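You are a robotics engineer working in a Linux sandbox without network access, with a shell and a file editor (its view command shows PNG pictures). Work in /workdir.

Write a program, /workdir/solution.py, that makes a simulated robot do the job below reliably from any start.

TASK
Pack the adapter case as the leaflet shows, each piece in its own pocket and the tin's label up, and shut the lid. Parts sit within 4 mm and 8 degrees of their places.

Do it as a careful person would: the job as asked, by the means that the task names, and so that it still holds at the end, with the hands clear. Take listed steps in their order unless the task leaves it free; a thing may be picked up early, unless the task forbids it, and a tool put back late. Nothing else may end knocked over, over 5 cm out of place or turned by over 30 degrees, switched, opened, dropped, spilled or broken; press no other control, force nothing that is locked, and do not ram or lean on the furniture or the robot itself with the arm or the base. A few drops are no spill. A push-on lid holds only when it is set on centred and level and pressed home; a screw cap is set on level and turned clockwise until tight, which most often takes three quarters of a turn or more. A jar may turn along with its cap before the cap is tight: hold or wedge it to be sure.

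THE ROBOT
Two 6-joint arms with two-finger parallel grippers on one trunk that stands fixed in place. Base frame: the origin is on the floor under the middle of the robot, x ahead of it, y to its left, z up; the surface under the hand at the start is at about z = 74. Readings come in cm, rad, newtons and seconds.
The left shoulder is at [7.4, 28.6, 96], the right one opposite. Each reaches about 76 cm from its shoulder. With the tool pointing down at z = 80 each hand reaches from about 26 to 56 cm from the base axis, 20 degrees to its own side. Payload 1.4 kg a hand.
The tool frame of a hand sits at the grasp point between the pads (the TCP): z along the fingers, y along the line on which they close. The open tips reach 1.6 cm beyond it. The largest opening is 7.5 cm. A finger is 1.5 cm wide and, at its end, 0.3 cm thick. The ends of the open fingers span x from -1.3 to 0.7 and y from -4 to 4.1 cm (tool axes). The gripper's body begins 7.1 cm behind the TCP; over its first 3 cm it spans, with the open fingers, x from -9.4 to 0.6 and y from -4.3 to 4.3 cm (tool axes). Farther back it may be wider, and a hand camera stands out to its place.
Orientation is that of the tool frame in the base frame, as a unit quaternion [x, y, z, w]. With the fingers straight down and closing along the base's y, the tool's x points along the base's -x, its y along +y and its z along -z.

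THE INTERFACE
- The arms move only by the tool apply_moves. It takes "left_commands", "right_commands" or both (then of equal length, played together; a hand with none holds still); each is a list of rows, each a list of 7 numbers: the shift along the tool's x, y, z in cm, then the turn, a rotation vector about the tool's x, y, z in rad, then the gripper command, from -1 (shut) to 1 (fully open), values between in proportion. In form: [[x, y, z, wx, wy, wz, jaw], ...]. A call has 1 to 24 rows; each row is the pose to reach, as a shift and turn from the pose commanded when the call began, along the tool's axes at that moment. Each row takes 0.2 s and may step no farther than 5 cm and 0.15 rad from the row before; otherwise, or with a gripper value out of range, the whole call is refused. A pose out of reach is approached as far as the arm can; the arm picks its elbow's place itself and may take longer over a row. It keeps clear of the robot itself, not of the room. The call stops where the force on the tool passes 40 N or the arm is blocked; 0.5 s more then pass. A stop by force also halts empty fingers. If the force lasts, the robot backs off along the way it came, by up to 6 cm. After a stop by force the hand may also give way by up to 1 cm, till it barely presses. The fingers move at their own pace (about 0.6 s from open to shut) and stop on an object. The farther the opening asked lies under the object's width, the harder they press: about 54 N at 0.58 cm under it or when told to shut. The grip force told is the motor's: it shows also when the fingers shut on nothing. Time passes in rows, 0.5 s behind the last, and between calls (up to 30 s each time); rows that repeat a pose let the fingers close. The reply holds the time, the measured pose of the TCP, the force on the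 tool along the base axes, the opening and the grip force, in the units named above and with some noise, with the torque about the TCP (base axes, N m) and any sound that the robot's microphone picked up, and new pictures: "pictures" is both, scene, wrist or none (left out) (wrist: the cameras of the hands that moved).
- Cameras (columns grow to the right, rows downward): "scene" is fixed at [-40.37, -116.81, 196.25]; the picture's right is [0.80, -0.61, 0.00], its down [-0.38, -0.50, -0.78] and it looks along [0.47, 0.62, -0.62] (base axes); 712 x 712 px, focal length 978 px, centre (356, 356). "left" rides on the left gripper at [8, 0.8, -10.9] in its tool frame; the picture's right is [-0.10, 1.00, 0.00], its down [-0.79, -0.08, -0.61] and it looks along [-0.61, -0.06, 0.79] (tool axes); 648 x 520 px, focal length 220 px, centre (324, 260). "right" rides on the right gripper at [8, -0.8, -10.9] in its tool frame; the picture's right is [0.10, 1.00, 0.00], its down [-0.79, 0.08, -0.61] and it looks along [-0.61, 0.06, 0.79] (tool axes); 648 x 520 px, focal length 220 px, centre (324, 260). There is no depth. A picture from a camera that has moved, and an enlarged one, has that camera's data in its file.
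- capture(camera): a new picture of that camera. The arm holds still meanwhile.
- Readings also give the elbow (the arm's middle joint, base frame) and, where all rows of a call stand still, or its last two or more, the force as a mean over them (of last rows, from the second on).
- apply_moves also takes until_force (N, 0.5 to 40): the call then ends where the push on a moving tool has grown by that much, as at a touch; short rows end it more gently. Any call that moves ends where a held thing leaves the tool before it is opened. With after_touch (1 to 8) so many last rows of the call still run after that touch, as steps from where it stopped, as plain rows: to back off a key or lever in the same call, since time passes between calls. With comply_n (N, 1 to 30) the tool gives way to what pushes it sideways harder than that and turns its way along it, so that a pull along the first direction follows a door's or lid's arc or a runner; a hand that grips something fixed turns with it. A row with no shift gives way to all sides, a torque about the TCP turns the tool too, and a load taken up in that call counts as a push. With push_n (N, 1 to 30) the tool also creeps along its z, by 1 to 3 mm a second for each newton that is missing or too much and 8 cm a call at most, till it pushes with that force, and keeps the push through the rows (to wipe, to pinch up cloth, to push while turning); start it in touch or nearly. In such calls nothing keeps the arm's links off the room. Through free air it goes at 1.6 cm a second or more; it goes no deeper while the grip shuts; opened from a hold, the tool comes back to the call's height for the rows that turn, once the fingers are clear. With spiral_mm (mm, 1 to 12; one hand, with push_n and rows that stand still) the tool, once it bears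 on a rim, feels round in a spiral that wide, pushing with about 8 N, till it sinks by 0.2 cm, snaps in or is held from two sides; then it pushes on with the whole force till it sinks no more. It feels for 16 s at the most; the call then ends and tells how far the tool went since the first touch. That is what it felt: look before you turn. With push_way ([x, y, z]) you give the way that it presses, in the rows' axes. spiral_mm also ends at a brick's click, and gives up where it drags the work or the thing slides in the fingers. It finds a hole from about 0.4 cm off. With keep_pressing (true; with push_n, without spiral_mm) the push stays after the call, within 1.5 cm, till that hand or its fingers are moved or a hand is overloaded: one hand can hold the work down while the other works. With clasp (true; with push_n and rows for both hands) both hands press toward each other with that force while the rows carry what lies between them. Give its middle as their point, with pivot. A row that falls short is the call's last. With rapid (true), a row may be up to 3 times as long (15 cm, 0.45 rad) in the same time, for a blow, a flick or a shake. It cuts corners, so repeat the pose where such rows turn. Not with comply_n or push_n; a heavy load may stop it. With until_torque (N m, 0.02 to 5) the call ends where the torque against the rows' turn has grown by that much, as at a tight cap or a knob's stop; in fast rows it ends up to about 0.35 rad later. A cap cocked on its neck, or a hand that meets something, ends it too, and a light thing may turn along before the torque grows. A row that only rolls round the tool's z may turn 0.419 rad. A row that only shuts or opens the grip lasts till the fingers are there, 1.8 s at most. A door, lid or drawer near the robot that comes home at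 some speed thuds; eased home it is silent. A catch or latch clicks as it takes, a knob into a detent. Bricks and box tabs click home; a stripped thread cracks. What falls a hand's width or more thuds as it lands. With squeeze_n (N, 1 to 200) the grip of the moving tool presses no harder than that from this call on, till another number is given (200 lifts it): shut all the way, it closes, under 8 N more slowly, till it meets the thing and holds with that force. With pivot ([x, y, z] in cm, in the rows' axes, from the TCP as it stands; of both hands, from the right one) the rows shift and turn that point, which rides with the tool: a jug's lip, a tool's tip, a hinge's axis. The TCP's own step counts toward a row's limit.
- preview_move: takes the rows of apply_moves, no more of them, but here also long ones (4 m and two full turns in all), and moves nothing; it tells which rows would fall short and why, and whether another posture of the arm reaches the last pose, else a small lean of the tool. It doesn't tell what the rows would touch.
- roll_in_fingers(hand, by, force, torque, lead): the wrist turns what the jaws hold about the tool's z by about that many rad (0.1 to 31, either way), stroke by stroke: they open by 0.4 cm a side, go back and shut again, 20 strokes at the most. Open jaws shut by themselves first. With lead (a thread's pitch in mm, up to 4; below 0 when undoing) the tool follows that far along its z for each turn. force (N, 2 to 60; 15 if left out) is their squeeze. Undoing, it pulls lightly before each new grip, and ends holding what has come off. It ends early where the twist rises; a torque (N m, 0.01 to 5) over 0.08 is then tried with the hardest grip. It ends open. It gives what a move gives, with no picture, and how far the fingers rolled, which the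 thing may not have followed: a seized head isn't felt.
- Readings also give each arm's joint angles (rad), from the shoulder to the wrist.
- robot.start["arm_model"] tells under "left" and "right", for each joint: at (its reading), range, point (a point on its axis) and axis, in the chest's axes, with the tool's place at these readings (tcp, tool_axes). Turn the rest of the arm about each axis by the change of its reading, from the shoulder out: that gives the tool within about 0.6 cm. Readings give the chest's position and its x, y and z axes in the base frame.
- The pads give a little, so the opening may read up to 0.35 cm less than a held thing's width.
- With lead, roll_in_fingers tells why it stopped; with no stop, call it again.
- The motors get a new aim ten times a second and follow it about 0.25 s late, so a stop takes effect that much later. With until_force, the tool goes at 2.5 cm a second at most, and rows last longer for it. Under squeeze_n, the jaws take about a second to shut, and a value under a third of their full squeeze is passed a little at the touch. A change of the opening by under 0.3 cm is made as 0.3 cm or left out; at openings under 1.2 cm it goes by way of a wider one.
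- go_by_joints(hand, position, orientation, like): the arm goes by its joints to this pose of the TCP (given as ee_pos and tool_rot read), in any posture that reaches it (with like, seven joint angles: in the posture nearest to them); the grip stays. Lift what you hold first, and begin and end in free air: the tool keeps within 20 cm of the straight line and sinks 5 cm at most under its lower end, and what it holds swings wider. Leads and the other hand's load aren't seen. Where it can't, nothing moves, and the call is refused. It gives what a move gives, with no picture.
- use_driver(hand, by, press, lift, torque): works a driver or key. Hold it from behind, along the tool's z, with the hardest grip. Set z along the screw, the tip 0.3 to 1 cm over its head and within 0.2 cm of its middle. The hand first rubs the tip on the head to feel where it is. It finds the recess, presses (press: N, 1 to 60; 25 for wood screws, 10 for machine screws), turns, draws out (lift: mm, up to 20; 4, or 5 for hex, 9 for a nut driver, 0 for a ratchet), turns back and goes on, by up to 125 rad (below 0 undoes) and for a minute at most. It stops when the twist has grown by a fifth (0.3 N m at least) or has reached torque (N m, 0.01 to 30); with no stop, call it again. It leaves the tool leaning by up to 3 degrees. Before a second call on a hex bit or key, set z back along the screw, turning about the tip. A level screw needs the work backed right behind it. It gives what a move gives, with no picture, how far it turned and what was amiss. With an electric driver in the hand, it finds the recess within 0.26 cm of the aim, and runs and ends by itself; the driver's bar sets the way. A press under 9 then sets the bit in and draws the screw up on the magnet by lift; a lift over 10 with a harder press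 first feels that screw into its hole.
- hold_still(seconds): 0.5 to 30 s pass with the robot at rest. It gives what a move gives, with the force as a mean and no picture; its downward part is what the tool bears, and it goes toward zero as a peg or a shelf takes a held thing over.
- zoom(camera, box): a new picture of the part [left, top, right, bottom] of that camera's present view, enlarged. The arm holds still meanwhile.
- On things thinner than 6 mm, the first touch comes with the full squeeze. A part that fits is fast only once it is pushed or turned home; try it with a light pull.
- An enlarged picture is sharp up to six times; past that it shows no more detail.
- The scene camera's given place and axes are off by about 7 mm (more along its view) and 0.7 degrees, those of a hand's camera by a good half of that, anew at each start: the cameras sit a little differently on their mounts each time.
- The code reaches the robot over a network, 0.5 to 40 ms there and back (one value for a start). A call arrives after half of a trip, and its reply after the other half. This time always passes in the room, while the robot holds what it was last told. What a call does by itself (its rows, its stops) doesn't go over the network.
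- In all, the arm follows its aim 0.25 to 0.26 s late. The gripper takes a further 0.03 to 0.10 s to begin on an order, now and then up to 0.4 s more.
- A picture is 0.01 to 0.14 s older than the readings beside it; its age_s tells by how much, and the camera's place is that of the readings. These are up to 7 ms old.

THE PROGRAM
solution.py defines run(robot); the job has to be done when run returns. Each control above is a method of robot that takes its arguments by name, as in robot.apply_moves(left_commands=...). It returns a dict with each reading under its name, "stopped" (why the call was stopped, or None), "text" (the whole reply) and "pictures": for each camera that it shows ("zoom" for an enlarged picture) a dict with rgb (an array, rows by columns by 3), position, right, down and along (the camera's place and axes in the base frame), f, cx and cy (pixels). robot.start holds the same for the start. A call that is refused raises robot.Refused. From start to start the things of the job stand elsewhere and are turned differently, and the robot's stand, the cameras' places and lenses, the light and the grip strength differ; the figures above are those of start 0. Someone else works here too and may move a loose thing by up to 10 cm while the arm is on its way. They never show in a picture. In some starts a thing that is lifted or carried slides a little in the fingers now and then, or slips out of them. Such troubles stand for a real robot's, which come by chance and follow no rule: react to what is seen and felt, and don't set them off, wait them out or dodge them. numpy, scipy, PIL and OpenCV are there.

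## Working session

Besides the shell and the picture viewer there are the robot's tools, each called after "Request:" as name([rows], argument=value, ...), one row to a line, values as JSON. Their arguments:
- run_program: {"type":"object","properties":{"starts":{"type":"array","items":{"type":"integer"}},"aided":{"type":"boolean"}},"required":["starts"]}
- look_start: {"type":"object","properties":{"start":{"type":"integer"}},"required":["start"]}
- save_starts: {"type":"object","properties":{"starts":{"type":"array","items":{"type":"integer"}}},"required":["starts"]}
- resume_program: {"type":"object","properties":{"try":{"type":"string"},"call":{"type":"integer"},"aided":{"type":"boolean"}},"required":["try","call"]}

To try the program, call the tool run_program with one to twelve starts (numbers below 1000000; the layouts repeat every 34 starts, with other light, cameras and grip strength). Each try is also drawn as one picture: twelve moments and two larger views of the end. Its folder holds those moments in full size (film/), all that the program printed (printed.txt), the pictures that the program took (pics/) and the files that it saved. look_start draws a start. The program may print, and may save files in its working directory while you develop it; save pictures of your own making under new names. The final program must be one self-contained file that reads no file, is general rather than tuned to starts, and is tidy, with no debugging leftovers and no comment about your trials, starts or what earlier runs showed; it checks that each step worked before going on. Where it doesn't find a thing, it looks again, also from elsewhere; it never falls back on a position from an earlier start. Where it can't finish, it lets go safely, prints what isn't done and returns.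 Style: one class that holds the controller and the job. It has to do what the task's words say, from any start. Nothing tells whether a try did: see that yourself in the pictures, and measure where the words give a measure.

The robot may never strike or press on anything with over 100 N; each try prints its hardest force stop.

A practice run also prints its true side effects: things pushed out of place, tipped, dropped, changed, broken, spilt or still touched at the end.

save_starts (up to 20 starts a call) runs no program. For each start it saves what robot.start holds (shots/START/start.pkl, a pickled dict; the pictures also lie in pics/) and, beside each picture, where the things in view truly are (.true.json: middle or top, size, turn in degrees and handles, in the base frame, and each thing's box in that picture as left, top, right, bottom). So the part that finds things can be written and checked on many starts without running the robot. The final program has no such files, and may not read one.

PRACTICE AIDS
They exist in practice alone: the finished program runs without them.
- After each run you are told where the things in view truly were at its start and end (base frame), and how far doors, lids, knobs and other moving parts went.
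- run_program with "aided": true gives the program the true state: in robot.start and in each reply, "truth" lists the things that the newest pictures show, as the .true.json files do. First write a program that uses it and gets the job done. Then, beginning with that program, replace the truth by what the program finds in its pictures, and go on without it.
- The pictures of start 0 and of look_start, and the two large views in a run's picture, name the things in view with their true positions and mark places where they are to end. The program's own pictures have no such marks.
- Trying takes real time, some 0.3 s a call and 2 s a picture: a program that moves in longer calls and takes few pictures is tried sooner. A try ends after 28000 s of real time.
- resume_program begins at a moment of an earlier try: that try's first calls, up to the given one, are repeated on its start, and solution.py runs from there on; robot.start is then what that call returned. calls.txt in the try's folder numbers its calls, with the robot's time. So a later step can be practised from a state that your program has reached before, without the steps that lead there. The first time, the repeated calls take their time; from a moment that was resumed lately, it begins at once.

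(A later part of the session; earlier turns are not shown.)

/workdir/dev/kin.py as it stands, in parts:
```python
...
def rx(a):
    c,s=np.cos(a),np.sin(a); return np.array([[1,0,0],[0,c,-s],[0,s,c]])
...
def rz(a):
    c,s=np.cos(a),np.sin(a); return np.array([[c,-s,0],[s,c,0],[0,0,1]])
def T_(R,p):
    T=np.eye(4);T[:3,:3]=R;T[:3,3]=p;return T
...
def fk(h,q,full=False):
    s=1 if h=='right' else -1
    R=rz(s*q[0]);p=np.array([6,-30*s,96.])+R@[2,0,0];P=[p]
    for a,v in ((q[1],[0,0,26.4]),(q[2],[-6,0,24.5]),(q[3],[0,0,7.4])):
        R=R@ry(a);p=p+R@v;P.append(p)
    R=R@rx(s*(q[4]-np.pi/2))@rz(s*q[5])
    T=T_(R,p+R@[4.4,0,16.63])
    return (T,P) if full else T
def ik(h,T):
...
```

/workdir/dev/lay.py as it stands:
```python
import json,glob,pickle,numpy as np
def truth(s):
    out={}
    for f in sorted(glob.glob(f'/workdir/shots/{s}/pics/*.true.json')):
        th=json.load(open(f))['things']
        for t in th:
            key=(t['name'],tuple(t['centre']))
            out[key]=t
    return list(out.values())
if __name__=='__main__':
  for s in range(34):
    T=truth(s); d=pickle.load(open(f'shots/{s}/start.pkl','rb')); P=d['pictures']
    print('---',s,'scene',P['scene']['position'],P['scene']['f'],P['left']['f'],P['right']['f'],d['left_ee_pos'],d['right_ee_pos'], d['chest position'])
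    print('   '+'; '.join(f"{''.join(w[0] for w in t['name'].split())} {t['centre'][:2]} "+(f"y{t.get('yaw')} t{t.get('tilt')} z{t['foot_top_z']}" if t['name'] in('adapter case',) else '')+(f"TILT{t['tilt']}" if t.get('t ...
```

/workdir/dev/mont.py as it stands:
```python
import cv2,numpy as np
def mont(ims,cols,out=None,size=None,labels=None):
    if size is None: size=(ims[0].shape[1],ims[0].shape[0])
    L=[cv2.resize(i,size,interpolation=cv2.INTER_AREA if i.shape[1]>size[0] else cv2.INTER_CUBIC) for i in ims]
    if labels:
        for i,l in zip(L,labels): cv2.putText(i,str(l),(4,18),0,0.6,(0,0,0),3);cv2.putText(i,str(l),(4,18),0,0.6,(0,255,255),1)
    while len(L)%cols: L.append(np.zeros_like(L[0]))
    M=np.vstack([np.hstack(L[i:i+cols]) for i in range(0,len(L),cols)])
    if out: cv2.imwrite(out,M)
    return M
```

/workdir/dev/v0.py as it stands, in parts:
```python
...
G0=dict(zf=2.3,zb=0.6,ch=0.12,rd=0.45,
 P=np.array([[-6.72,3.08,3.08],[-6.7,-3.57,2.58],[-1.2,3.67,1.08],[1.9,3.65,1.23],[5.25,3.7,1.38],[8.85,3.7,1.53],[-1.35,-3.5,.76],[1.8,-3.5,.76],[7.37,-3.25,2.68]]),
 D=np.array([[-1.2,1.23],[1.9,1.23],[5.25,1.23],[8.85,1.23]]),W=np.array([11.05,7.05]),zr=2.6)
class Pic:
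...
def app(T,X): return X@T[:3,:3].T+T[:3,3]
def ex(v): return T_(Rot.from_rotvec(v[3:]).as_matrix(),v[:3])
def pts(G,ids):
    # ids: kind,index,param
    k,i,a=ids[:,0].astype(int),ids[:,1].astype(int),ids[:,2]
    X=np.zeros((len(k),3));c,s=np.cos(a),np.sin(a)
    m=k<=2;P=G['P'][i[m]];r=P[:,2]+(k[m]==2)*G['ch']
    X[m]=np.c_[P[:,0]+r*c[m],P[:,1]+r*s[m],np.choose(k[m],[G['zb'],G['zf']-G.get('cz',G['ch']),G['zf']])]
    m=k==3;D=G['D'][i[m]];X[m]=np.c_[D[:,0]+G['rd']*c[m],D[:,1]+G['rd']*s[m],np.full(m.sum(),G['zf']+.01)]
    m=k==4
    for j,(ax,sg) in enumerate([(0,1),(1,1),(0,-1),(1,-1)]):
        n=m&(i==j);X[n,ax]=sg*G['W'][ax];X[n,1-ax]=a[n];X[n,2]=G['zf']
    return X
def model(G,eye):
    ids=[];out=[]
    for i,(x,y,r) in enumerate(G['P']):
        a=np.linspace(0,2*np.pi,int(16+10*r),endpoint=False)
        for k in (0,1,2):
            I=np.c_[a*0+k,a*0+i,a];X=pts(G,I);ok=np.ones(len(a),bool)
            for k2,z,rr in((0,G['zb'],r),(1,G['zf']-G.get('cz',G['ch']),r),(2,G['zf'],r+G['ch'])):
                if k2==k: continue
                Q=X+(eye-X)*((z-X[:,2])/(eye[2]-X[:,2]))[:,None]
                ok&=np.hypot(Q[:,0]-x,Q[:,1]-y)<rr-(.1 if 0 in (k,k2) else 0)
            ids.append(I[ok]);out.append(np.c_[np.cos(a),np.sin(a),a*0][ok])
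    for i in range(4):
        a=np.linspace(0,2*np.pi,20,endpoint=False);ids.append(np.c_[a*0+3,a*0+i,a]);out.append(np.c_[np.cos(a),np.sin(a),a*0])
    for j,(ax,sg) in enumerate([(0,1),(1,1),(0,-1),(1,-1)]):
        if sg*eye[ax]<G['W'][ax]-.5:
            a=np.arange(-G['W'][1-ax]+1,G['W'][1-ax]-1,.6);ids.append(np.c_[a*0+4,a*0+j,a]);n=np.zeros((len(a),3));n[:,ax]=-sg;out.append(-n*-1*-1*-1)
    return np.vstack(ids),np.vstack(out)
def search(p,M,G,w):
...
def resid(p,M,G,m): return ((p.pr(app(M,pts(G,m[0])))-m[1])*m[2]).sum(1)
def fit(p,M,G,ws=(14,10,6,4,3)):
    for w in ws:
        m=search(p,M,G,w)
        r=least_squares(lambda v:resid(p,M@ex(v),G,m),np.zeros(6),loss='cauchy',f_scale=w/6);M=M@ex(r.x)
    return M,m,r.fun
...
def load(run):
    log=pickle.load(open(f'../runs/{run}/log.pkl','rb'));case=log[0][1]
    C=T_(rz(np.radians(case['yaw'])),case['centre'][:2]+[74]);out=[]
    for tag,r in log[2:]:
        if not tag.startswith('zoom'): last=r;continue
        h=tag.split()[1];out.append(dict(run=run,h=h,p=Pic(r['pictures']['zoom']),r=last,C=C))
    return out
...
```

View /workdir/dev/m0.png

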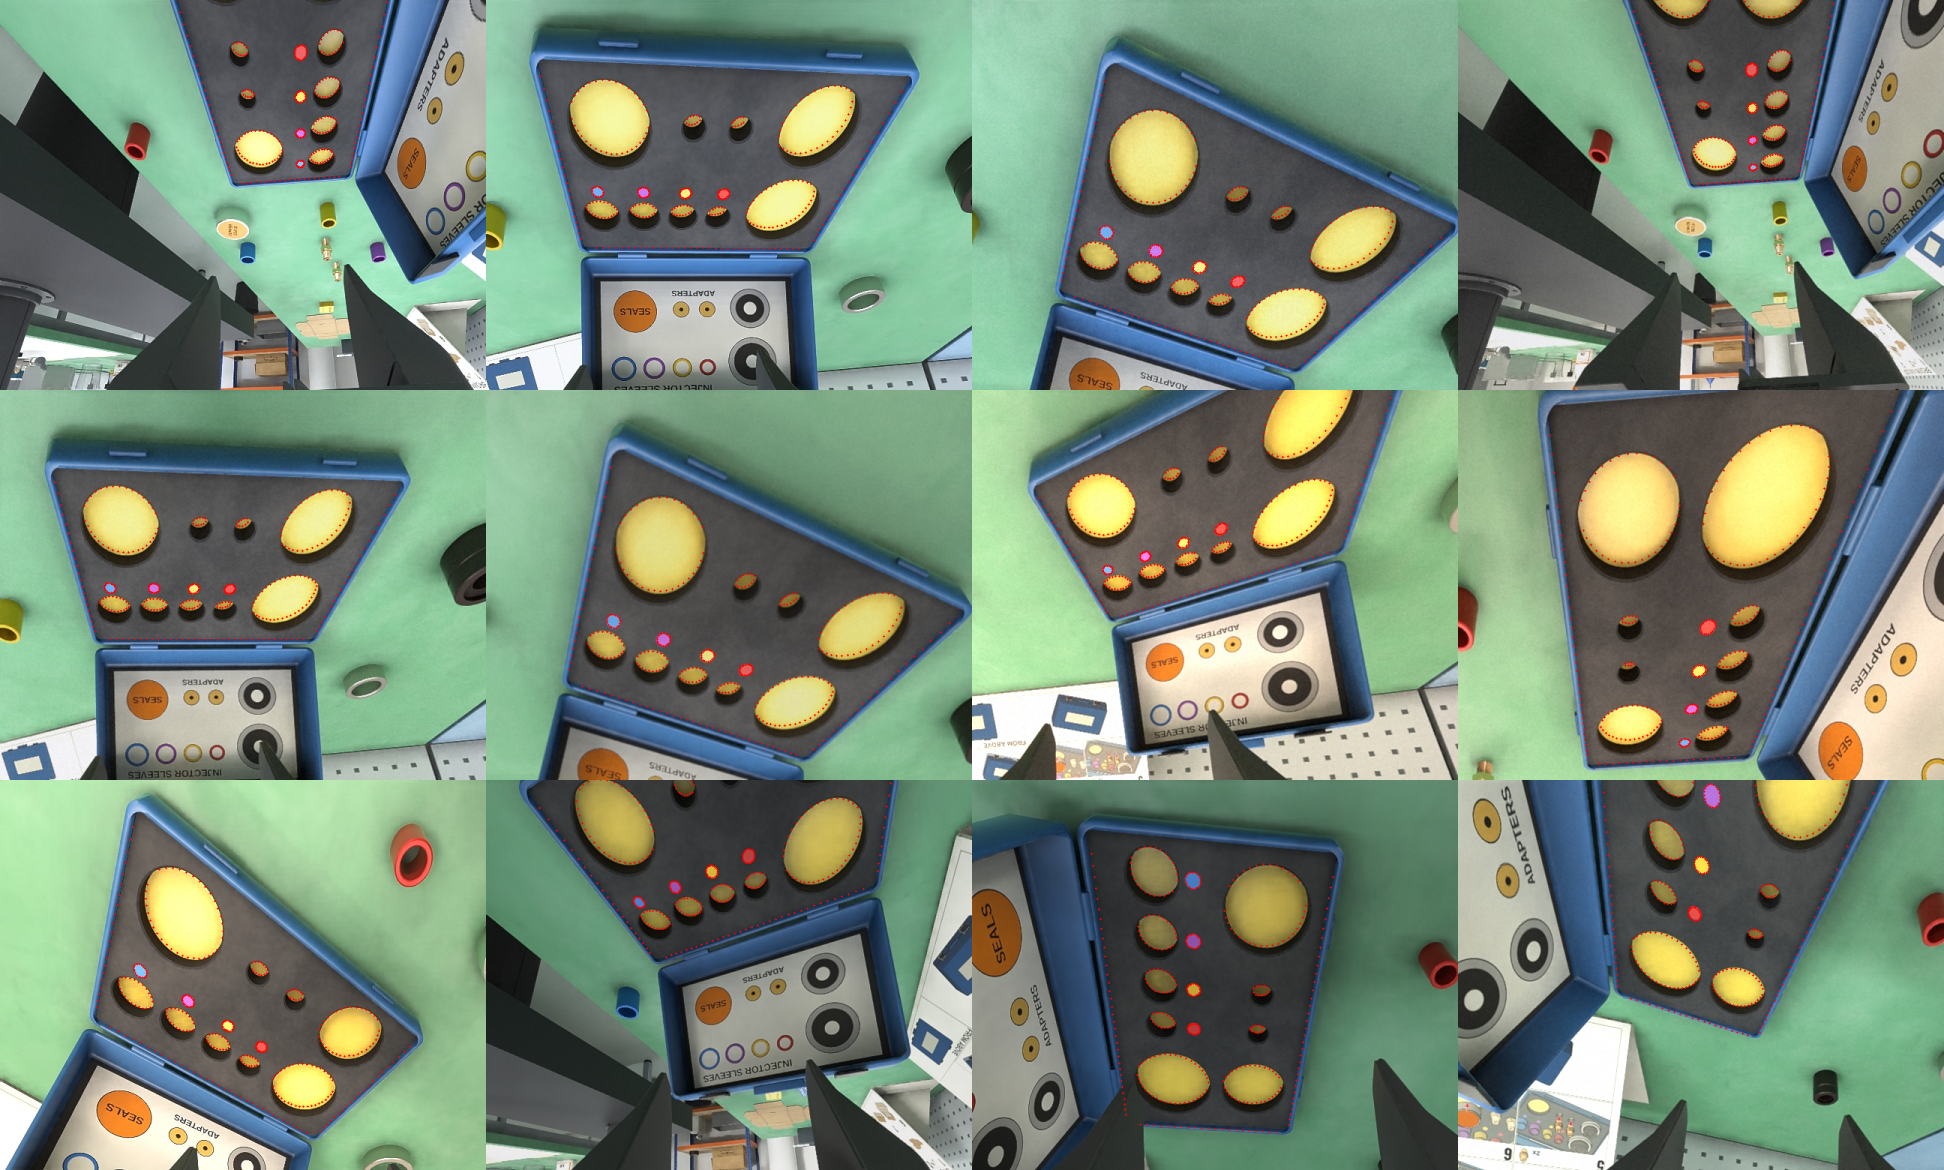

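```bash
cd /workdir/dev; sed -i "s/np.choose(k\[m\],\[G\['zb'\],/np.choose(k[m],[G['zb'][i[m]],/; s/((0,G\['zb'\],r)/((0,G['zb'][i],r)/; s/zb=0.6,/zb=np.array([1.,1,.6,.6,.6,.6,.6,.6,1]),cz=.12,/" v0.py
cat > b1.py <<'E'
from v0 import *
from scipy.sparse import lil_matrix
res=pickle.load(open('fit0.pkl','rb'));data=[]
for run in('007_start3','007_start27','007_start13'):
    L=load(run)
    for r,k,M,q in res:
        if r==run and q[0]>200 and k%15 not in range(1,7): L[k]['M']=M;data.append(L[k])
G=dict(G0)
def unpack(v):
    H=dict(G);H['P']=G['P']+v[:27].reshape(9,3);H['zb']=G['zb']+v[27:36];H['D']=G['D']+v[36:44].reshape(4,2)
    H['ch']=G['ch']+v[44];H['cz']=G['cz']+v[45];H['rd']=G['rd']+v[46];H['W']=G['W']+[0,v[47]];return H
for it in range(4):
    ms=[search(d['p'],d['M'],G,[9,5,3,3][it]) for d in data]
    def f(v):
        H=unpack(v);return np.concatenate([resid(d['p'],d['M']@ex(v[48+6*k:54+6*k]),H,m) for k,(d,m) in enumerate(zip(data,ms))])
    v=np.zeros(48+6*len(data))
    for g in range(4):
        r=f(v);J=np.zeros((len(r),len(v)));own=np.concatenate([np.full(len(m[0]),k) for k,m in enumerate(ms)])
        for j in range(48):
            e=v.copy();e[j]+=1e-5;J[:,j]=(f(e)-r)/1e-5
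        for j in range(6):
            e=v.copy();e[48+j::6]+=1e-5;J[np.arange(len(r)),48+6*own+j]=(f(e)-r)/1e-5
        w=1/(1+(r/[1.5,.7,.5,.4][it])**2);v-=np.linalg.solve(J.T@(J*w[:,None])+1e-3*np.eye(len(v)),J.T@(w*r))
    G=unpack(v)
    for k,d in enumerate(data): d['M']=d['M']@ex(v[48+6*k:54+6*k])
    print(np.median(abs(r)),len(r))
for k,x in G.items(): print(k,x)
pickle.dump(G,open('G.pkl','wb'))
d=np.array([6,5,2,2.3,2.6,2.9,5.2]);print(np.polyfit(d,2*G['P'][[0,1,2,3,4,5,8],2],1))
E
time python3 b1.py
```

```text
0.1245319336760177 16295
0.11489883705236502 16476
0.11240101045939999 16497
0.1117483776958343 16496
zf 2.3
zb [1.099 1.084 0.906 0.896 0.891 0.887 0.899 0.89  1.054]
cz 0.1891354390915492
ch 0.18015676478086687
rd 0.4645623608400646
P [[-6.779  2.997  3.042]
 [-6.782 -3.683  2.546]
 [-1.197  3.599  1.033]
 [ 1.896  3.6    1.187]
 [ 5.288  3.6    1.338]
 [ 8.878  3.6    1.488]
 [-1.398 -3.584  0.732]
 [ 1.794 -3.583  0.733]
 [ 7.379 -3.381  2.651]]
D [[-1.192  1.203]
 [ 1.897  1.203]
 [ 5.287  1.203]
 [ 8.876  1.203]]
W [11.05   7.068]
zr 2.6
[1.006 0.058]
real	0m9.441s
user	0m10.899s
sys	0m0.879s
```

```bash
cd /workdir/dev; cat > e1.py <<'E'
from v0 import *
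res=pickle.load(open('fit0.pkl','rb'));G=pickle.load(open('G.pkl','rb'))
for k in('P','D','W'): G[k]=G[k]*1.0025
out=[]
for run in('007_start3','007_start37','007_start27','007_start13'):
    L=load(run);print(run)
    for r,k,M,q in res:
        if r!=run or q[0]<150: continue
        d=L[k];M,m,rr=fit(d['p'],M,G,(8,5,3,3));h=d['h'];r=d['r']
        Tr=T_(Rot.from_quat(r[h+'_tool_rot']).as_matrix(),r[h+'_ee_pos'])
        qq=np.array(r[h+'_joint angles'])[[0,1,3,4,5,6]]
        mount=np.linalg.inv(Tr)@d['p'].T
        Tt=d['C']@np.linalg.inv(M)@np.linalg.inv(mount)
        E=np.linalg.inv(Tr)@Tt
        out.append(dict(run=run,h=h,M=M,cam=d['p'].T,q=qq,Tr=Tr,C=d['C'],mount=mount,k=k))
        if run in('007_start3','007_start13'): print(h[0],k,qq.round(2),'dp',(Tt-Tr)[:3,3].round(2),'rot(tool)',np.degrees(Rot.from_matrix(E[:3,:3]).as_rotvec()).round(2),'fk',(fk(h,qq)-Tr)[:3,3].round(2))
print(out[0]['mount'],out[20]['mount'])
pickle.dump(out,open('err.pkl','wb'))
E
python3 e1.py
```

```text
007_start3
l 0 [ 0.41  0.32  1.54  1.16  1.02 -1.34] dp [-0.3   0.59 -0.08] rot(tool) [ 0.5   0.99 -2.05] fk [ 0.03 -0.01  0.01]
l 1 [ 0.41  0.33  1.53  1.15  1.02 -1.33] dp [-0.21  0.75 -0.14] rot(tool) [ 0.43  1.   -2.27] fk [-0.01  0.01  0.02]
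l 2 [ 0.42  0.32  1.55  1.14  1.02 -1.33] dp [-0.26  0.62 -0.09] rot(tool) [ 0.51  0.98 -2.07] fk [ 0.01  0.02 -0.06]
l 3 [ 0.41  0.32  1.54  1.16  1.02 -1.34] dp [-0.2   0.75 -0.05] rot(tool) [ 0.36  0.99 -2.27] fk [0.06 0.02 0.03]
l 4 [ 0.41  0.33  1.53  1.16  1.02 -1.33] dp [-0.29  0.63 -0.12] rot(tool) [ 0.5   1.01 -2.14] fk [-0.01  0.02  0.  ]
l 5 [ 0.41  0.33  1.54  1.16  1.02 -1.34] dp [-0.2   0.7  -0.12] rot(tool) [ 0.48  0.99 -2.24] fk [ 0.02 -0.03  0.  ]
l 6 [ 0.41  0.33  1.54  1.16  1.02 -1.34] dp [-0.23  0.67 -0.1 ] rot(tool) [ 0.45  1.02 -2.16] fk [-0.01  0.02  0.02]
l 7 [0.65 0.19 1.67 1.37 1.83 1.94] dp [0.12 0.16 0.03] rot(tool) [ 0.22 -0.46 -2.17] fk [-0.03  0.02 -0.01]
l 8 [ 0.48  0.3   1.54  1.11  1.47 -0.5 ] dp [-0.41  0.37  0.11] rot(tool) [-0.23  0.97 -1.79] fk [ 0.01 -0.01 -0.01]
l 9 [ 0.47  0.23  1.64  1.23  1.5  -1.01] dp [-0.28  0.4   0.13] rot(tool) [ 0.14  0.88 -1.86] fk [ 0.01 -0.03  0.05]
l 10 [0.82 0.02 1.93 0.74 1.96 0.66] dp [-0.45  0.28 -0.21] rot(tool) [-0.5   0.07 -1.35] fk [-0.03 -0.01 -0.02]
l 11 [0.7  0.55 1.18 1.35 1.65 0.9 ] dp [-0.33  0.16 -0.02] rot(tool) [-0.83 -0.2  -1.73] fk [ 0.01 -0.02 -0.02]
l 12 [0.32 0.54 1.22 1.39 1.57 0.41] dp [0.01 0.21 0.13] rot(tool) [-0.41  0.28 -2.21] fk [ 0.03 -0.01  0.03]
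l 13 [0.73 0.29 1.58 1.11 2.09 1.25] dp [-0.32  0.04 -0.11] rot(tool) [-0.15 -0.36 -1.57] fk [ 0.01 -0.    0.05]
l 14 [0.31 0.43 1.39 1.38 1.57 0.12] dp [-0.12  0.13  0.21] rot(tool) [-0.33  0.17 -2.02] fk [ 0.02 -0.01  0.02]
r 15 [0.96 0.55 1.19 1.13 1.9  0.85] dp [ 0.29 -1.19 -0.84] rot(tool) [ 3.97  0.49 -0.41] fk [ 0.01 -0.05 -0.02]
r 16 [0.95 0.56 1.2  1.12 1.9  0.85] dp [ 0.45 -1.35 -0.89] rot(tool) [ 4.08  0.57 -0.12] fk [-0.02  0.01 -0.  ]
r 17 [0.96 0.55 1.2  1.11 1.9  0.85] dp [ 0.46 -1.3  -0.81] rot(tool) [ 3.99  0.36 -0.07] fk [0.04 0.03 0.04]
r 18 [0.96 0.56 1.2  1.12 1.9  0.86] dp [ 0.32 -1.24 -0.9 ] rot(tool) [ 4.04  0.49 -0.31] fk [-0.05 -0.   -0.09]
r 19 [0.95 0.54 1.2  1.11 1.9  0.85] dp [ 0.48 -1.35 -0.82] rot(tool) [ 4.03  0.42 -0.03] fk [ 0.06 -0.02  0.04]
r 20 [0.95 0.55 1.2  1.12 1.9  0.85] dp [ 0.46 -1.34 -0.83] rot(tool) [ 4.07  0.5  -0.08] fk [ 0.02  0.   -0.01]
r 21 [0.95 0.55 1.2  1.11 1.9  0.85] dp [ 0.52 -1.34 -0.88] rot(tool) [ 4.06  0.48 -0.03] fk [-0.03 -0.   -0.  ]
r 22 [1.07 1.   0.38 1.34 1.7  0.32] dp [ 0.29 -2.27 -3.02] rot(tool) [ 4.44  5.93 -0.06] fk [-0.    0.03 -0.01]
r 23 [ 0.8   0.68  1.01  1.09  1.2  -0.76] dp [ 0.9  -1.04 -0.44] rot(tool) [0.27 3.14 1.94] fk [ 0.01 -0.03  0.  ]
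r 24 [ 0.92  0.77  0.82  1.33  1.3  -0.88] dp [ 0.62 -1.4  -0.95] rot(tool) [-1.31  4.06  2.08] fk [-0.01  0.01  0.01]
r 25 [0.81 0.46 1.35 1.32 1.52 2.01] dp [ 0.41 -1.01 -0.83] rot(tool) [ 2.22 -3.36  1.41] fk [ 0.02  0.03 -0.01]
r 26 [ 0.79  0.46  1.34  0.99  1.31 -0.62] dp [ 0.34 -1.25 -1.01] rot(tool) [-0.23  4.12  1.79] fk [ 0.01  0.03 -0.  ]
r 27 [ 0.87  0.59  1.12  1.15  1.36 -0.64] dp [ 0.58 -1.43 -0.89] rot(tool) [-0.27  4.08  1.82] fk [-0.01  0.04 -0.01]
r 28 [ 0.96  0.84  0.7   1.31  1.41 -0.48] dp [ 0.7  -1.49 -0.96] rot(tool) [0.3  4.3  1.64] fk [-0.04 -0.02  0.02]
r 29 [1.03 0.86 0.67 1.3  1.69 0.35] dp [ 0.68 -1.49 -1.06] rot(tool) [3.5  2.77 0.6 ] fk [ 0.03 -0.05 -0.02]
007_start37
007_start27
007_start13
l 0 [ 0.46  0.52  1.25  1.21  1.03 -1.28] dp [-0.06 -0.09 -0.1 ] rot(tool) [-0.3  -1.22 -0.34] fk [0.04 0.01 0.05]
l 1 [ 0.46  0.53  1.25  1.21  1.03 -1.28] dp [ 0.09  0.09 -0.13] rot(tool) [-0.42 -1.21 -0.57] fk [-0.02  0.02 -0.02]
l 2 [ 0.46  0.52  1.25  1.21  1.03 -1.28] dp [-0.08 -0.11 -0.04] rot(tool) [-0.32 -1.23 -0.31] fk [-0.01  0.04 -0.05]
l 3 [ 0.45  0.52  1.25  1.22  1.03 -1.28] dp [ 0.05  0.07 -0.08] rot(tool) [-0.5  -1.24 -0.51] fk [ 0.01  0.01 -0.01]
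l 4 [ 0.46  0.53  1.24  1.21  1.03 -1.28] dp [-0.03 -0.08 -0.12] rot(tool) [-0.29 -1.18 -0.4 ] fk [ 0.01 -0.04  0.03]
l 5 [ 0.46  0.53  1.24  1.22  1.03 -1.28] dp [-0.03 -0.07 -0.13] rot(tool) [-0.3  -1.22 -0.38] fk [-0.06 -0.03  0.01]
l 6 [ 0.46  0.53  1.25  1.21  1.03 -1.28] dp [ 0.   -0.05 -0.11] rot(tool) [-0.34 -1.23 -0.37] fk [-0.   -0.02 -0.03]
l 7 [0.44 0.48 1.29 1.41 1.84 1.7 ] dp [ 0.    0.04 -0.19] rot(tool) [-0.28  0.62 -0.58] fk [ 0.02 -0.   -0.  ]
l 8 [ 0.51  0.74  0.87  1.34  1.48 -0.46] dp [ 0.05 -0.06 -0.16] rot(tool) [ 0.21 -0.94 -0.57] fk [ 0.05 -0.03  0.06]
l 9 [0.59 0.05 1.91 0.66 1.85 0.44] dp [ 0.03  0.03 -0.14] rot(tool) [ 0.64 -0.25 -0.21] fk [-0.02 -0.02 -0.02]
l 10 [0.6  0.38 1.44 1.26 1.64 0.8 ] dp [ 0.08  0.11 -0.23] rot(tool) [ 0.33 -0.16 -0.76] fk [-0.01  0.05 -0.  ]
l 11 [0.68 0.4  1.42 1.13 2.08 1.2 ] dp [ 0.06  0.18 -0.26] rot(tool) [-0.12  0.25 -0.63] fk [0.02 0.   0.03]
l 12 [0.52 0.61 1.1  1.4  1.64 0.99] dp [ 0.08  0.06 -0.18] rot(tool) [ 0.25 -0.04 -0.66] fk [0.04 0.03 0.01]
l 13 [0.63 0.18 1.71 0.92 1.83 0.65] dp [ 0.05  0.13 -0.23] rot(tool) [ 0.34 -0.04 -0.64] fk [ 0.01  0.02 -0.03]
r 15 [0.94 0.82 0.77 1.09 1.87 0.56] dp [-0.21 -0.6  -0.71] rot(tool) [0.86 1.67 0.03] fk [-0.01 -0.03 -0.01]
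r 16 [0.94 0.84 0.77 1.1  1.87 0.55] dp [ 0.03 -0.81 -0.76] rot(tool) [1.08 1.71 0.25] fk [ 0.02 -0.02  0.04]
r 17 [0.94 0.82 0.77 1.09 1.88 0.56] dp [-0.18 -0.63 -0.62] rot(tool) [0.97 1.5  0.09] fk [0.01 0.   0.07]
r 18 [0.94 0.84 0.75 1.1  1.88 0.56] dp [-0.16 -0.64 -0.68] rot(tool) [1.01 1.62 0.05] fk [0.08 0.02 0.01]
r 19 [0.93 0.82 0.76 1.1  1.87 0.55] dp [ 0.06 -0.81 -0.62] rot(tool) [1.04 1.55 0.3 ] fk [ 0.03 -0.03  0.02]
r 20 [0.93 0.84 0.75 1.11 1.87 0.55] dp [-0.05 -0.71 -0.78] rot(tool) [1.11 1.72 0.14] fk [ 0.06 -0.08  0.01]
r 21 [0.94 0.82 0.77 1.09 1.87 0.55] dp [ 0.09 -0.81 -0.65] rot(tool) [1.05 1.55 0.32] fk [ 0.   -0.03 -0.04]
r 22 [0.93 0.8  0.79 1.4  1.95 1.16] dp [-0.14 -0.62 -0.57] rot(tool) [1.76 0.84 0.15] fk [-0.02  0.03 -0.03]
r 24 [0.91 0.88 0.66 1.3  1.78 0.57] dp [-0.01 -0.79 -0.57] rot(tool) [1.11 1.63 0.58] fk [-0.03  0.05 -0.05]
r 25 [1.07 0.92 0.58 1.41 2.07 1.12] dp [-0.11 -0.64 -0.64] rot(tool) [ 1.68  0.78 -0.19] fk [ 0.03 -0.01  0.05]
r 26 [0.92 0.65 1.04 1.11 1.82 0.61] dp [-0.09 -0.68 -0.54] rot(tool) [1.12 1.4  0.36] fk [ 0.   -0.03  0.04]
r 27 [0.98 0.79 0.78 1.44 1.99 1.28] dp [-0.02 -0.76 -0.48] rot(tool) [1.79 0.53 0.28] fk [0.02 0.01 0.07]
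r 28 [0.79 0.84 0.75 1.07 1.8  0.4 ] dp [ 0.01 -0.78 -0.58] rot(tool) [0.77 1.68 0.65] fk [0.01 0.03 0.02]
r 29 [0.92 0.77 0.83 1.35 1.81 0.9 ] dp [-0.17 -0.59 -0.48] rot(tool) [1.46 1.15 0.35] fk [-0.05  0.06 -0.05]
[[ -0.098  -0.788  -0.607   7.949]
 [  0.995  -0.077  -0.06    0.844]
 [  0.001  -0.61    0.792 -10.983]
 [  0.      0.      0.      1.   ]] [[  0.096  -0.787  -0.609   8.007]
 [  0.995   0.076   0.059  -0.686]
 [ -0.001  -0.612   0.791 -10.937]
 [  0.      0.      0.      1.   ]]
```

```bash
cd /workdir/dev; cat > e2.py <<'E'
from v0 import *
out=pickle.load(open('err.pkl','rb'))
def tau(h,q):
    T,P=fk(h,q,True);s=1 if h=='right' else -1
    pts=[(P[0]+P[1])/2,(P[1]+P[2])/2,P[2],P[3],T[:3,3]+T[:3,:3]@[-4.4,0,-9]];m=[1.2,.9,.4,.4,.8]
    ax=rz(s*q[0])[:,1]
    return np.array([sum(mm*np.cross(p-P[j],[0,0,-.0981])@ax for p,mm in list(zip(pts,m))[j:]) for j in range(3)])
for run in('007_start3','007_start37','007_start27','007_start13'):
    D=[d for d in out if d['run']==run and not(run in('007_start3','007_start37') and d['k']==22)]
    for d in D: d['q']=ik(d['h'],d['Tr']) if ik(d['h'],d['Tr']) is not None else d['q'];d['tau']=tau(d['h'],d['q'])
    def f(v,raw=False):
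        R=[]
        for d in D:
            o=v[:15] if d['h']=='left' else v[15:30]
            q=d['q']+o[:6];q[1:4]+=o[12:15]*d['tau']
            C=d['C']@ex(np.array([v[30],v[31],v[33],0,0,v[32]]))
            mount=d['mount']@ex(o[6:12])
            E=np.linalg.inv(fk(d['h'],q))@C@np.linalg.inv(d['M'])@np.linalg.inv(mount)
            R.append(np.r_[E[:3,3],np.degrees(Rot.from_matrix(E[:3,:3]).as_rotvec())])
        if raw: return np.array(R)
        pr=np.r_[[.03]*6,[.3]*3,[.006]*3,[.005]*3]
        return np.r_[(np.array(R)/[.1,.1,.1,.15,.15,.15]).ravel(),v/np.r_[pr,pr,.04,.04,.006,.1]]
    r=least_squares(f,np.zeros(34));v=r.x;R=f(v,True)
    print(run,'rms',R.std(0),'case',v[30:])
    for o in(v[:15],v[15:30]): print('  dq',np.degrees(o[:6]).round(2),'mount',o[6:9].round(2),np.degrees(o[9:12]).round(2),'sag deg/Nm',np.degrees(o[12:]).round(2))
print(D[0]['tau'],D[-1]['tau'])
E
python3 e2.py
```

```text
007_start3 rms [0.134 0.086 0.11  0.16  0.171 0.157] case [ 0.025  0.003  0.005 -0.021]
  dq [-0.03 -0.28 -0.35 -0.56  0.69  2.06] mount [ 0.01  0.23 -0.41] [ 0.17 -0.1  -0.19] sag deg/Nm [0.02 0.28 0.23]
  dq [-0.74  2.76  1.05  3.16  2.16  0.06] mount [-0.13 -0.09 -0.1 ] [0.02 0.14 0.16] sag deg/Nm [-0.06 -0.54 -0.14]
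007_start37 rms [0.144 0.09  0.121 0.175 0.184 0.158] case [ 0.033  0.     0.004 -0.068]
  dq [ 0.06  0.01 -1.06 -0.42  0.76  2.1 ] mount [ 0.23 -0.18 -1.37] [ 0.31  0.21 -0.04] sag deg/Nm [-0.01  0.36  0.36]
  dq [-0.73  3.5   0.97  3.39  2.03  0.32] mount [-0.3   0.02 -0.04] [0.24 0.57 0.55] sag deg/Nm [-0.1  -0.64 -0.25]
007_start27 rms [0.232 0.146 0.198 0.247 0.405 0.185] case [0.03  0.029 0.005 0.081]
  dq [ 0.46 -0.97 -1.8  -3.4  -1.16 -1.82] mount [ 0.03 -0.34  0.17] [0.14 0.05 0.15] sag deg/Nm [-0.08  0.95 -0.09]
  dq [ 1.3  -0.69 -0.17 -0.47  3.    1.34] mount [0.02 0.23 0.47] [ 0.5  -0.17 -0.08] sag deg/Nm [ 0.04  0.1  -0.06]
007_start13 rms [0.075 0.075 0.049 0.087 0.083 0.134] case [-0.001  0.002  0.001  0.008]
  dq [-0.37 -0.44  0.63 -0.68 -0.79  0.25] mount [-0.03 -0.08  0.09] [-0.39  0.25  0.19] sag deg/Nm [0.02 0.03 0.03]
  dq [-0.45  0.23  0.37  1.21 -0.16  0.32] mount [-0.11  0.05 -0.12] [-0.09  0.01  0.07] sag deg/Nm [ 0.05 -0.08  0.08]
[9.306 5.285 0.216] [10.815  5.228  0.267]
```

```bash
cd /workdir/dev; cat > o1.py <<'E'
from v0 import *
from lay import truth
from mont import mont
def bp(p,u,z):
    d=p.T[:3,:3]@np.r_[(np.array(u)-p.c)/p.f,1];return p.T[:3,3]+d*(z-p.T[2,3])/d[2]
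P=lambda s:Pic(pickle.load(open(f'../shots/{s}/start.pkl','rb'))['pictures']['scene'])
p=P(0)
for z in(86,88,89.3):print(z,bp(p,(248,541),z),bp(p,(357,560),z),bp(p,(215,644),z))
print(bp(p,(357,592),84),bp(p,(357,592),82))
def box(im,p,T,lo,hi,c):
    for a in range(3):
        for i in (0,1):
            for j in (0,1):
                A=np.array(lo,float);b,d=[k for k in range(3) if k!=a];A[b]=(lo,hi)[i][b];A[d]=(lo,hi)[j][d];B=A.copy();B[a]=hi[a]
                X=app(np.linalg.inv(p.T)@T,np.linspace(A,B,12));u=p.pr(X[X[:,2]>5]);cv2.polylines(im,[np.round(u).astype('i4')],False,c,1)
ims=[]
for s in(3,6,11,18,29,31):
    p=P(s);im=p.rgb[...,::-1].copy();t={x['name']:x for x in truth(s)}
    box(im,p,np.eye(4),[-9,-40,84.5],[14,40,89.3],(0,0,255))
    L=T_(rz(np.radians(t['leaflet']['yaw'])),t['leaflet']['centre'][:2]+[74])
    box(im,p,L,[-21,-9.65,0],[21,9.65,0],(255,0,255));box(im,p,L@T_(rx(np.radians(-27)),[0,-9.65,0]),[-21,0,0],[21,0,29.7],(0,0,255))
    C=T_(rz(np.radians(t['adapter case']['yaw'])),t['adapter case']['centre'][:2]+[74])
    box(im,p,C@T_(rx(np.radians(-105)),[0,7.55,2.6]),[-11.5,-15.05,0],[11.5,0,3.7],(0,255,255));ims.append(im)
mont(ims,3,'m0.png',(640,640))
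E
python3 o1.py
```

```text
86 [  4.677 -31.805  86.   ] [ 15.201 -44.266  86.   ] [ -8.271 -44.103  86.   ]
88 [  3.86  -33.347  88.   ] [ 14.193 -45.582  88.   ] [ -8.853 -45.422  88.   ]
89.3 [  3.329 -34.35   89.3  ] [ 13.537 -46.438  89.3  ] [ -9.232 -46.28   89.3  ]
[ 12.718 -47.518  84.   ] [ 13.664 -46.283  82.   ]
```

View /workdir/dev/m0.png

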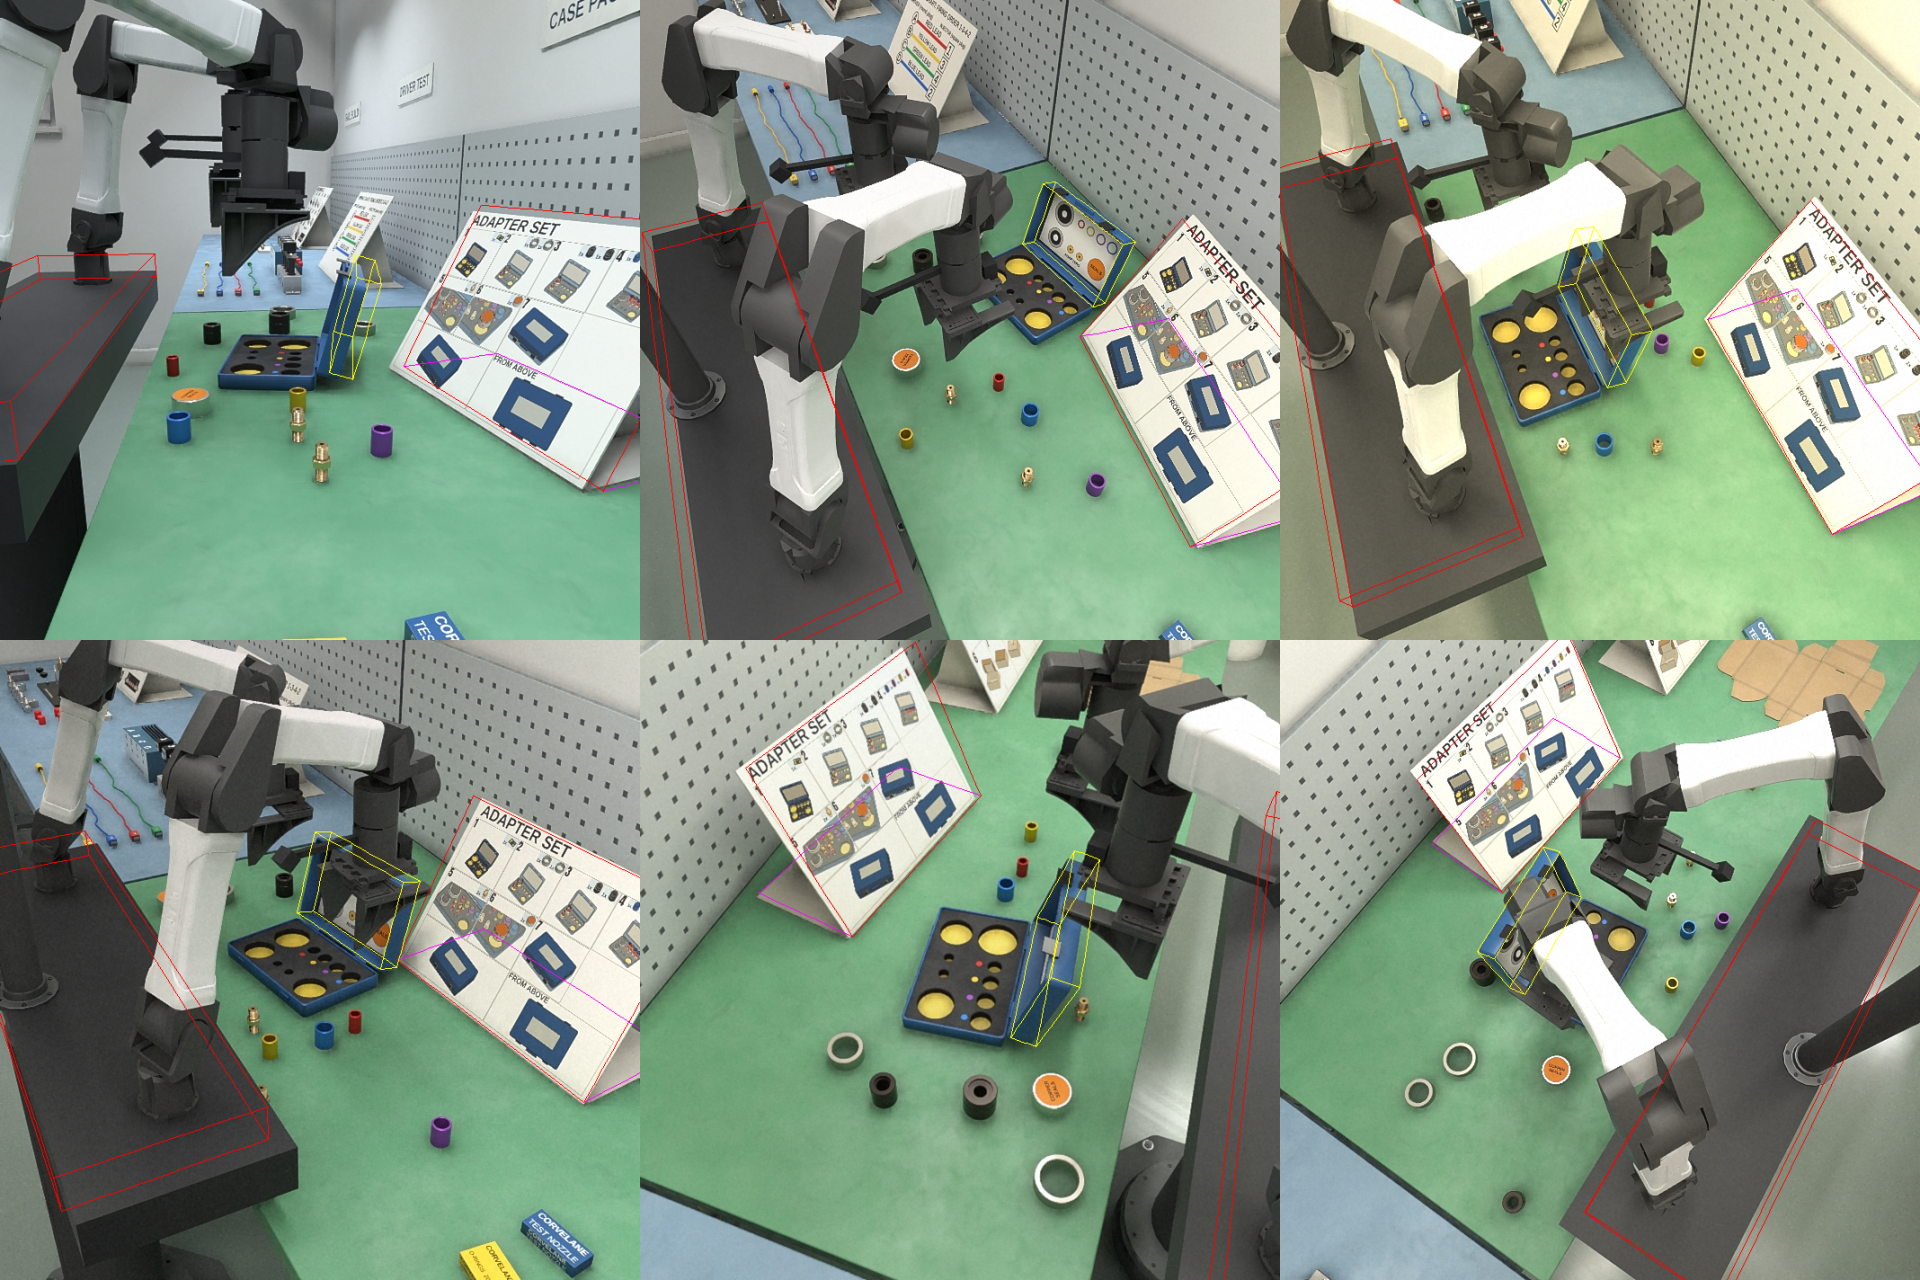

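```bash
cd /workdir/dev; cat > f1.py <<'E'
import numpy as np,sys
from lay import truth
np.set_printoptions(precision=2,suppress=True,linewidth=170)
def turn(axis,a):
    a=np.asarray(a,float);T=np.zeros(a.shape+(4,4));i,j=(axis+1)%3,(axis+2)%3
    T[...,axis,axis]=T[...,3,3]=1;T[...,i,i]=T[...,j,j]=np.cos(a);T[...,j,i]=np.sin(a);T[...,i,j]=-np.sin(a);return T
def shift(*p):
    p=np.asarray(p[0] if len(p)==1 else p,float);T=np.zeros(p.shape[:-1]+(4,4))+np.eye(4);T[...,:3,3]=p;return T
def apply(T,X): return X@np.swapaxes(T[...,:3,:3],-1,-2)+T[...,None,:3,3]
inv=np.linalg.inv
LO=np.array([-2.583,-1.535,0.5,-1.535,0.035,-2.059]);HI=np.array([3.019,2.059,3.054,1.535,3.106,2.059])
def links(s,q):
    a=shift(6,-30*s,96)@turn(2,s*q[...,0])@shift(2,0,0)@turn(1,q[...,1])
    b=a@shift(0,0,26.4)@turn(1,q[...,2]);c=b@shift(-6,0,24.5)@turn(1,q[...,3])@shift(0,0,7.4)
    return a,b,c,c@turn(0,s*(q[...,4]-np.pi/2))@turn(2,s*q[...,5])@shift(4.4,0,16.63)
def ik(s,T):
    W=(T@[-4.4,0,-16.63,1])[...,:3]-[6,-30*s,96];a=np.arctan2(W[...,1],W[...,0]);M=turn(2,-a)@T
    pitch=np.arctan2(M[...,0,2],M[...,2,2])%(2*np.pi)
    r=np.hypot(W[...,0],W[...,1])-2-7.4*np.sin(pitch);z=W[...,2]-7.4*np.cos(pitch);L1,L2=26.4,np.hypot(6,24.5)
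    e=np.arccos(np.clip((r*r+z*z-L1*L1-L2*L2)/(2*L1*L2),-1,1));q2=np.arctan2(r,z)-np.arctan2(L2*np.sin(e),L1+L2*np.cos(e));q4=e+np.arctan2(6,24.5)
    return np.stack([s*a,q2,q4,pitch-q2-q4,np.pi/2-s*np.arcsin(M[...,1,2]),s*np.arctan2(M[...,1,0],M[...,1,1])],-1)
def hand(s,op):
    S=[]
    for z,back,t in((1.4,-.7,.34),(.8,-1.2,.42),(.1,-1.9,.55),(-.7,-2.6,.7),(-1.7,-3.6,1.),(-3,-5.4,1.6),(-4.9,-9.4,2.4)):
        for x in np.linspace(.65-t/2,back+t/2,int((.65-back)/max(t,.7))+1):
            S+=[(x,k*(op+t)/2,z,t/2) for k in(-1,1)]
    S+=[(x,y,-7,1.2) for x in np.linspace(-8.4,-.4,5) for y in(-3.3,-1.1,1.1,3.3)]
    S+=[(-4.4,0,z,3.1) for z in(-10,-13,-16,-19)]+[(-8,0,-9,1.7),(8,-.8*s,-10.9,1.8)]+[(x,-.5*s,-11,.7) for x in(0,1.5,3,4.5,6)]
    return np.array(S)
def balls(s,q,op):
    a,b,c,T=links(s,q);H=hand(s,op)
    B=np.array([(-6*min(1,z/6),0,z,3.3) for z in(6,10,14,18,21)]);Cc=np.array([(0,0,-7.4,4),(0,0,-4,3.7),(-3.5,0,0,3.3),(-6,0,0,3.3)])
    return np.concatenate([apply(T,H[:,:3]),apply(b,B[:,:3]),apply(c,Cc[:,:3])],-2),np.r_[H[:,3],B[:,3],Cc[:,3]]
def box(X,T,lo,hi):
    Y=apply(inv(T),X);d=np.maximum(np.array(lo)-Y,Y-hi);return np.linalg.norm(np.maximum(d,0),axis=-1)+np.minimum(d.max(-1),0)
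def cyl(X,p,r,top): 
    a=np.hypot(X[...,0]-p[0],X[...,1]-p[1])-r;b=X[...,2]-top;return np.hypot(np.maximum(a,0),np.maximum(b,0))+np.minimum(np.maximum(a,b),0)
K=[('large pilot ring',3,2.2,(-6.8,3),1.1,.3),('small pilot ring',2.5,2.2,(-6.8,-3.7),1.1,.3),('large drive hub',2.25,4.2,(-6.8,3),1.1,.7),('small drive hub',1.75,3.8,(-6.8,-3.7),1.1,.7),
('red injector sleeve',1,3.2,(-1.2,3.6),.9,.35),('yellow injector sleeve',1.15,3.2,(1.9,3.6),.9,.35),('purple injector sleeve',1.3,3.2,(5.3,3.6),.9,.35),('blue injector sleeve',1.45,3.2,(8.9,3.6),.9,.35),
('brass adapter',.7,4.2,(-1.4,-3.6),.9,.5),('brass adapter',.7,4.2,(1.8,-3.6),.9,.5),('seal tin',2.6,2.6,(7.4,-3.4),1.05,.3)]
def clear(s,q,op,C,cyls,L):
    X,r=balls(s,q,op);need=np.where(r<.4,.1,.5);lid=C@shift(0,7.55,2.6)@turn(0,np.radians(-105))
    d=np.minimum(X[...,2]-74,box(X,C,[-11.5,-7.5,0],[11.5,7.5,2.4]))
    d=np.minimum(d,box(X,lid,[-11.5,-15.2,0],[11.5,0,3.7]))
    for x in(-6.5,6.5): d=np.minimum(d,box(X,lid,[x-1.3,-15.6,-1.3],[x+1.3,-15,1.2]))
    d=np.minimum(d,box(X,np.eye(4),[-9,-45.5,80],[15.2,45.5,86.7])-1)
    if L is not None: d=np.minimum(d,box(X,L@shift(0,-9.65,0)@turn(0,np.radians(-27)),[-21,0,0],[21,5,29.7])-1)
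    for p,rr,top,m in cyls: d=np.minimum(d,cyl(X,p,rr,top)-m)
    return (d-r-need).min(-1)
TI=np.array([-25,-15,-8,0,8,15,22,30,37,43,48,52]);YA=np.arange(-180,180,7.5)
def feas(s,p,op,C,cyls,L,ups):
    T=turn(2,np.radians(YA))[None]@turn(1,np.radians(180-TI))[:,None]@shift(0,0,-.8);ok=np.ones(T.shape[:2],bool);cl=np.full(T.shape[:2],9.)
    for u in ups:
        q=ik(s,shift(p+[0,0,u])@T);ok&=((q>LO+.03)&(q<HI-.05)).all(-1)
        if ok.any(): cl[ok]=np.minimum(cl[ok],clear(s,q[ok],op,C,cyls,L))
    return np.where(ok,cl,-9)
if __name__=='__main__':
  for st in range(34):
    T=truth(st);t={x['name']:x for x in T};C=shift(t['adapter case']['centre'][:2]+[74])@turn(2,np.radians(t['adapter case']['yaw']))
    L=shift(t['leaflet']['centre'][:2]+[74])@turn(2,np.radians(t['leaflet']['yaw'])) if 'leaflet' in t else None
    if st==8: t['small drive hub']=dict(centre=[30,30])
    br=[x for x in T if x['name']=='brass adapter'];P=[np.array((br.pop() if k[0][:2]=='br' else t[k[0]])['centre'][:2]) for k in K]
    cy=[(p,max(k[1],1.1 if k[1]<1 else 0),74+k[2],.3) for p,k in zip(P,K)];txt=[]
    for i,k in enumerate(K):
        others=cy[:i]+cy[i+1:];goal=(C@[*k[3],k[4]+k[2]-k[5],1])[:3]
        A=np.array([feas(s,np.r_[P[i],74+k[2]-k[5]],min(7.5,2*k[1]+1.6),C,others,L,(0,2,4)) for s in(-1,1)]).max(-1)
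        B=np.array([feas(s,goal,2*k[1]+.5,C,others,L,(.5,2,3.5)) for s in(-1,1)]).max(-1)
        cy[i]=(goal[:2],cy[i][1],74+k[4]+k[2],0)
        both=(A>0)&(B>0);nm=''.join(w[0] for w in k[0].split())
        f=lambda M:'/'.join('LR'[j]+str(TI[M[j]>0][np.argmin(abs(TI[M[j]>0]))]) for j in(0,1) if (M[j]>0).any()) or 'NONE(%.1f)'%M.max()
        if both.any():
            m=abs(TI[both.any(0)]).min()
            if m>15: txt.append(f'{nm}:{f(both)}(pl {f(B)})')
        else: txt.append(f'{nm}:RELAY[{f(A)}>{f(B)}]')
    print(st,' '.join(txt))
E
time python3 f1.py
```

```text
0 ba:R-25(pl L0/R0)
1 lpr:RELAY[NONE(-0.3)>L0/R37] yis:L22/R22(pl L-8/R22)
2 
3 
4 lpr:L43(pl L0/R37)
5 lpr:L30(pl L-15/R-15)
6 ris:L30/R48(pl L30/R48) yis:L37/R48(pl L37/R48) pis:R43(pl L37/R43) bis:L43/R43(pl L43/R43) ba:L48/R30(pl L-8/R30) st:L30/R-25(pl L30/R-25)
7 lpr:R-25(pl R0) spr:L43(pl L43/R0) ldh:L37(pl L37/R0) sdh:L43(pl L43/R0) ris:R30(pl L-15/R0) st:L30/R52(pl L30/R30)
8 ris:R43(pl L0/R43) pis:L52/R30(pl L0/R30)
9 spr:RELAY[NONE(-2.1)>L0/R0] yis:L30/R30(pl L0/R30) pis:L37/R30(pl L0/R30) bis:R37(pl L-8/R37)
10 
11 
12 spr:L30(pl L30/R-8) sdh:L37(pl L30/R-8) bis:RELAY[NONE(-1.2)>L0/R-25] ba:L37/R30(pl L0/R30)
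13 
14 lpr:RELAY[L37>R0] spr:R37(pl R0) ldh:R22(pl R0) sdh:RELAY[L0>R0] yis:RELAY[L-8>R0] pis:R48(pl R8)
15 
16 yis:RELAY[NONE(-2.6)>L0/R-8] ba:RELAY[NONE(-1.3)>L0/R-25]
17 
18 
19 ba:L43/R30(pl L0/R0)
20 bis:L30/R43(pl L0/R43)
21 lpr:L-25(pl L-15) ba:L30/R43(pl L0/R43)
22 ris:R30(pl L0/R30) st:L37(pl L0/R0)
23 ldh:RELAY[NONE(-0.9)>L0/R0] pis:R22(pl L0/R-8) st:L30/R43(pl L0/R0)
24 lpr:L37(pl L37) spr:L37(pl L37) ldh:L37(pl L37) sdh:L43(pl L43) yis:L52(pl L-8) ba:L30(pl L30)
25 sdh:L30(pl L0/R-15) yis:L43/R30(pl L-25/R30) pis:L37/R22(pl L30/R22)
26 spr:L48(pl L37/R0) sdh:L37/R37(pl L37/R0) bis:R30(pl R30)
27 ldh:RELAY[NONE(-2.4)>L-8/R-8]
28 lpr:L48(pl L48/R0) spr:L43/R48(pl L43/R-25) ldh:L48(pl L48/R0) sdh:L43/R37(pl L43/R-25) bis:RELAY[NONE(-0.2)>L-15/R0] ba:RELAY[NONE(-0.8)>L30/R-8]
29 spr:L30(pl L30/R0) sdh:L37(pl L37/R0) ba:RELAY[NONE(-0.0)>L22/R-15] ba:L37/R22(pl L-8/R22)
30 spr:L30(pl L0/R30) pis:L-25/R30(pl L0/R30)
31 ldh:RELAY[NONE(-0.6)>L0/R-15]
32 pis:RELAY[NONE(-1.2)>L0/R0]
33 yis:RELAY[NONE(-2.1)>L0/R0] ba:L37/R30(pl L0/R0) ba:L48/R37(pl L0/R0) st:L37/R48(pl L0/R0)
real	0m59.902s
user	0m53.252s
sys	0m6.723s
```

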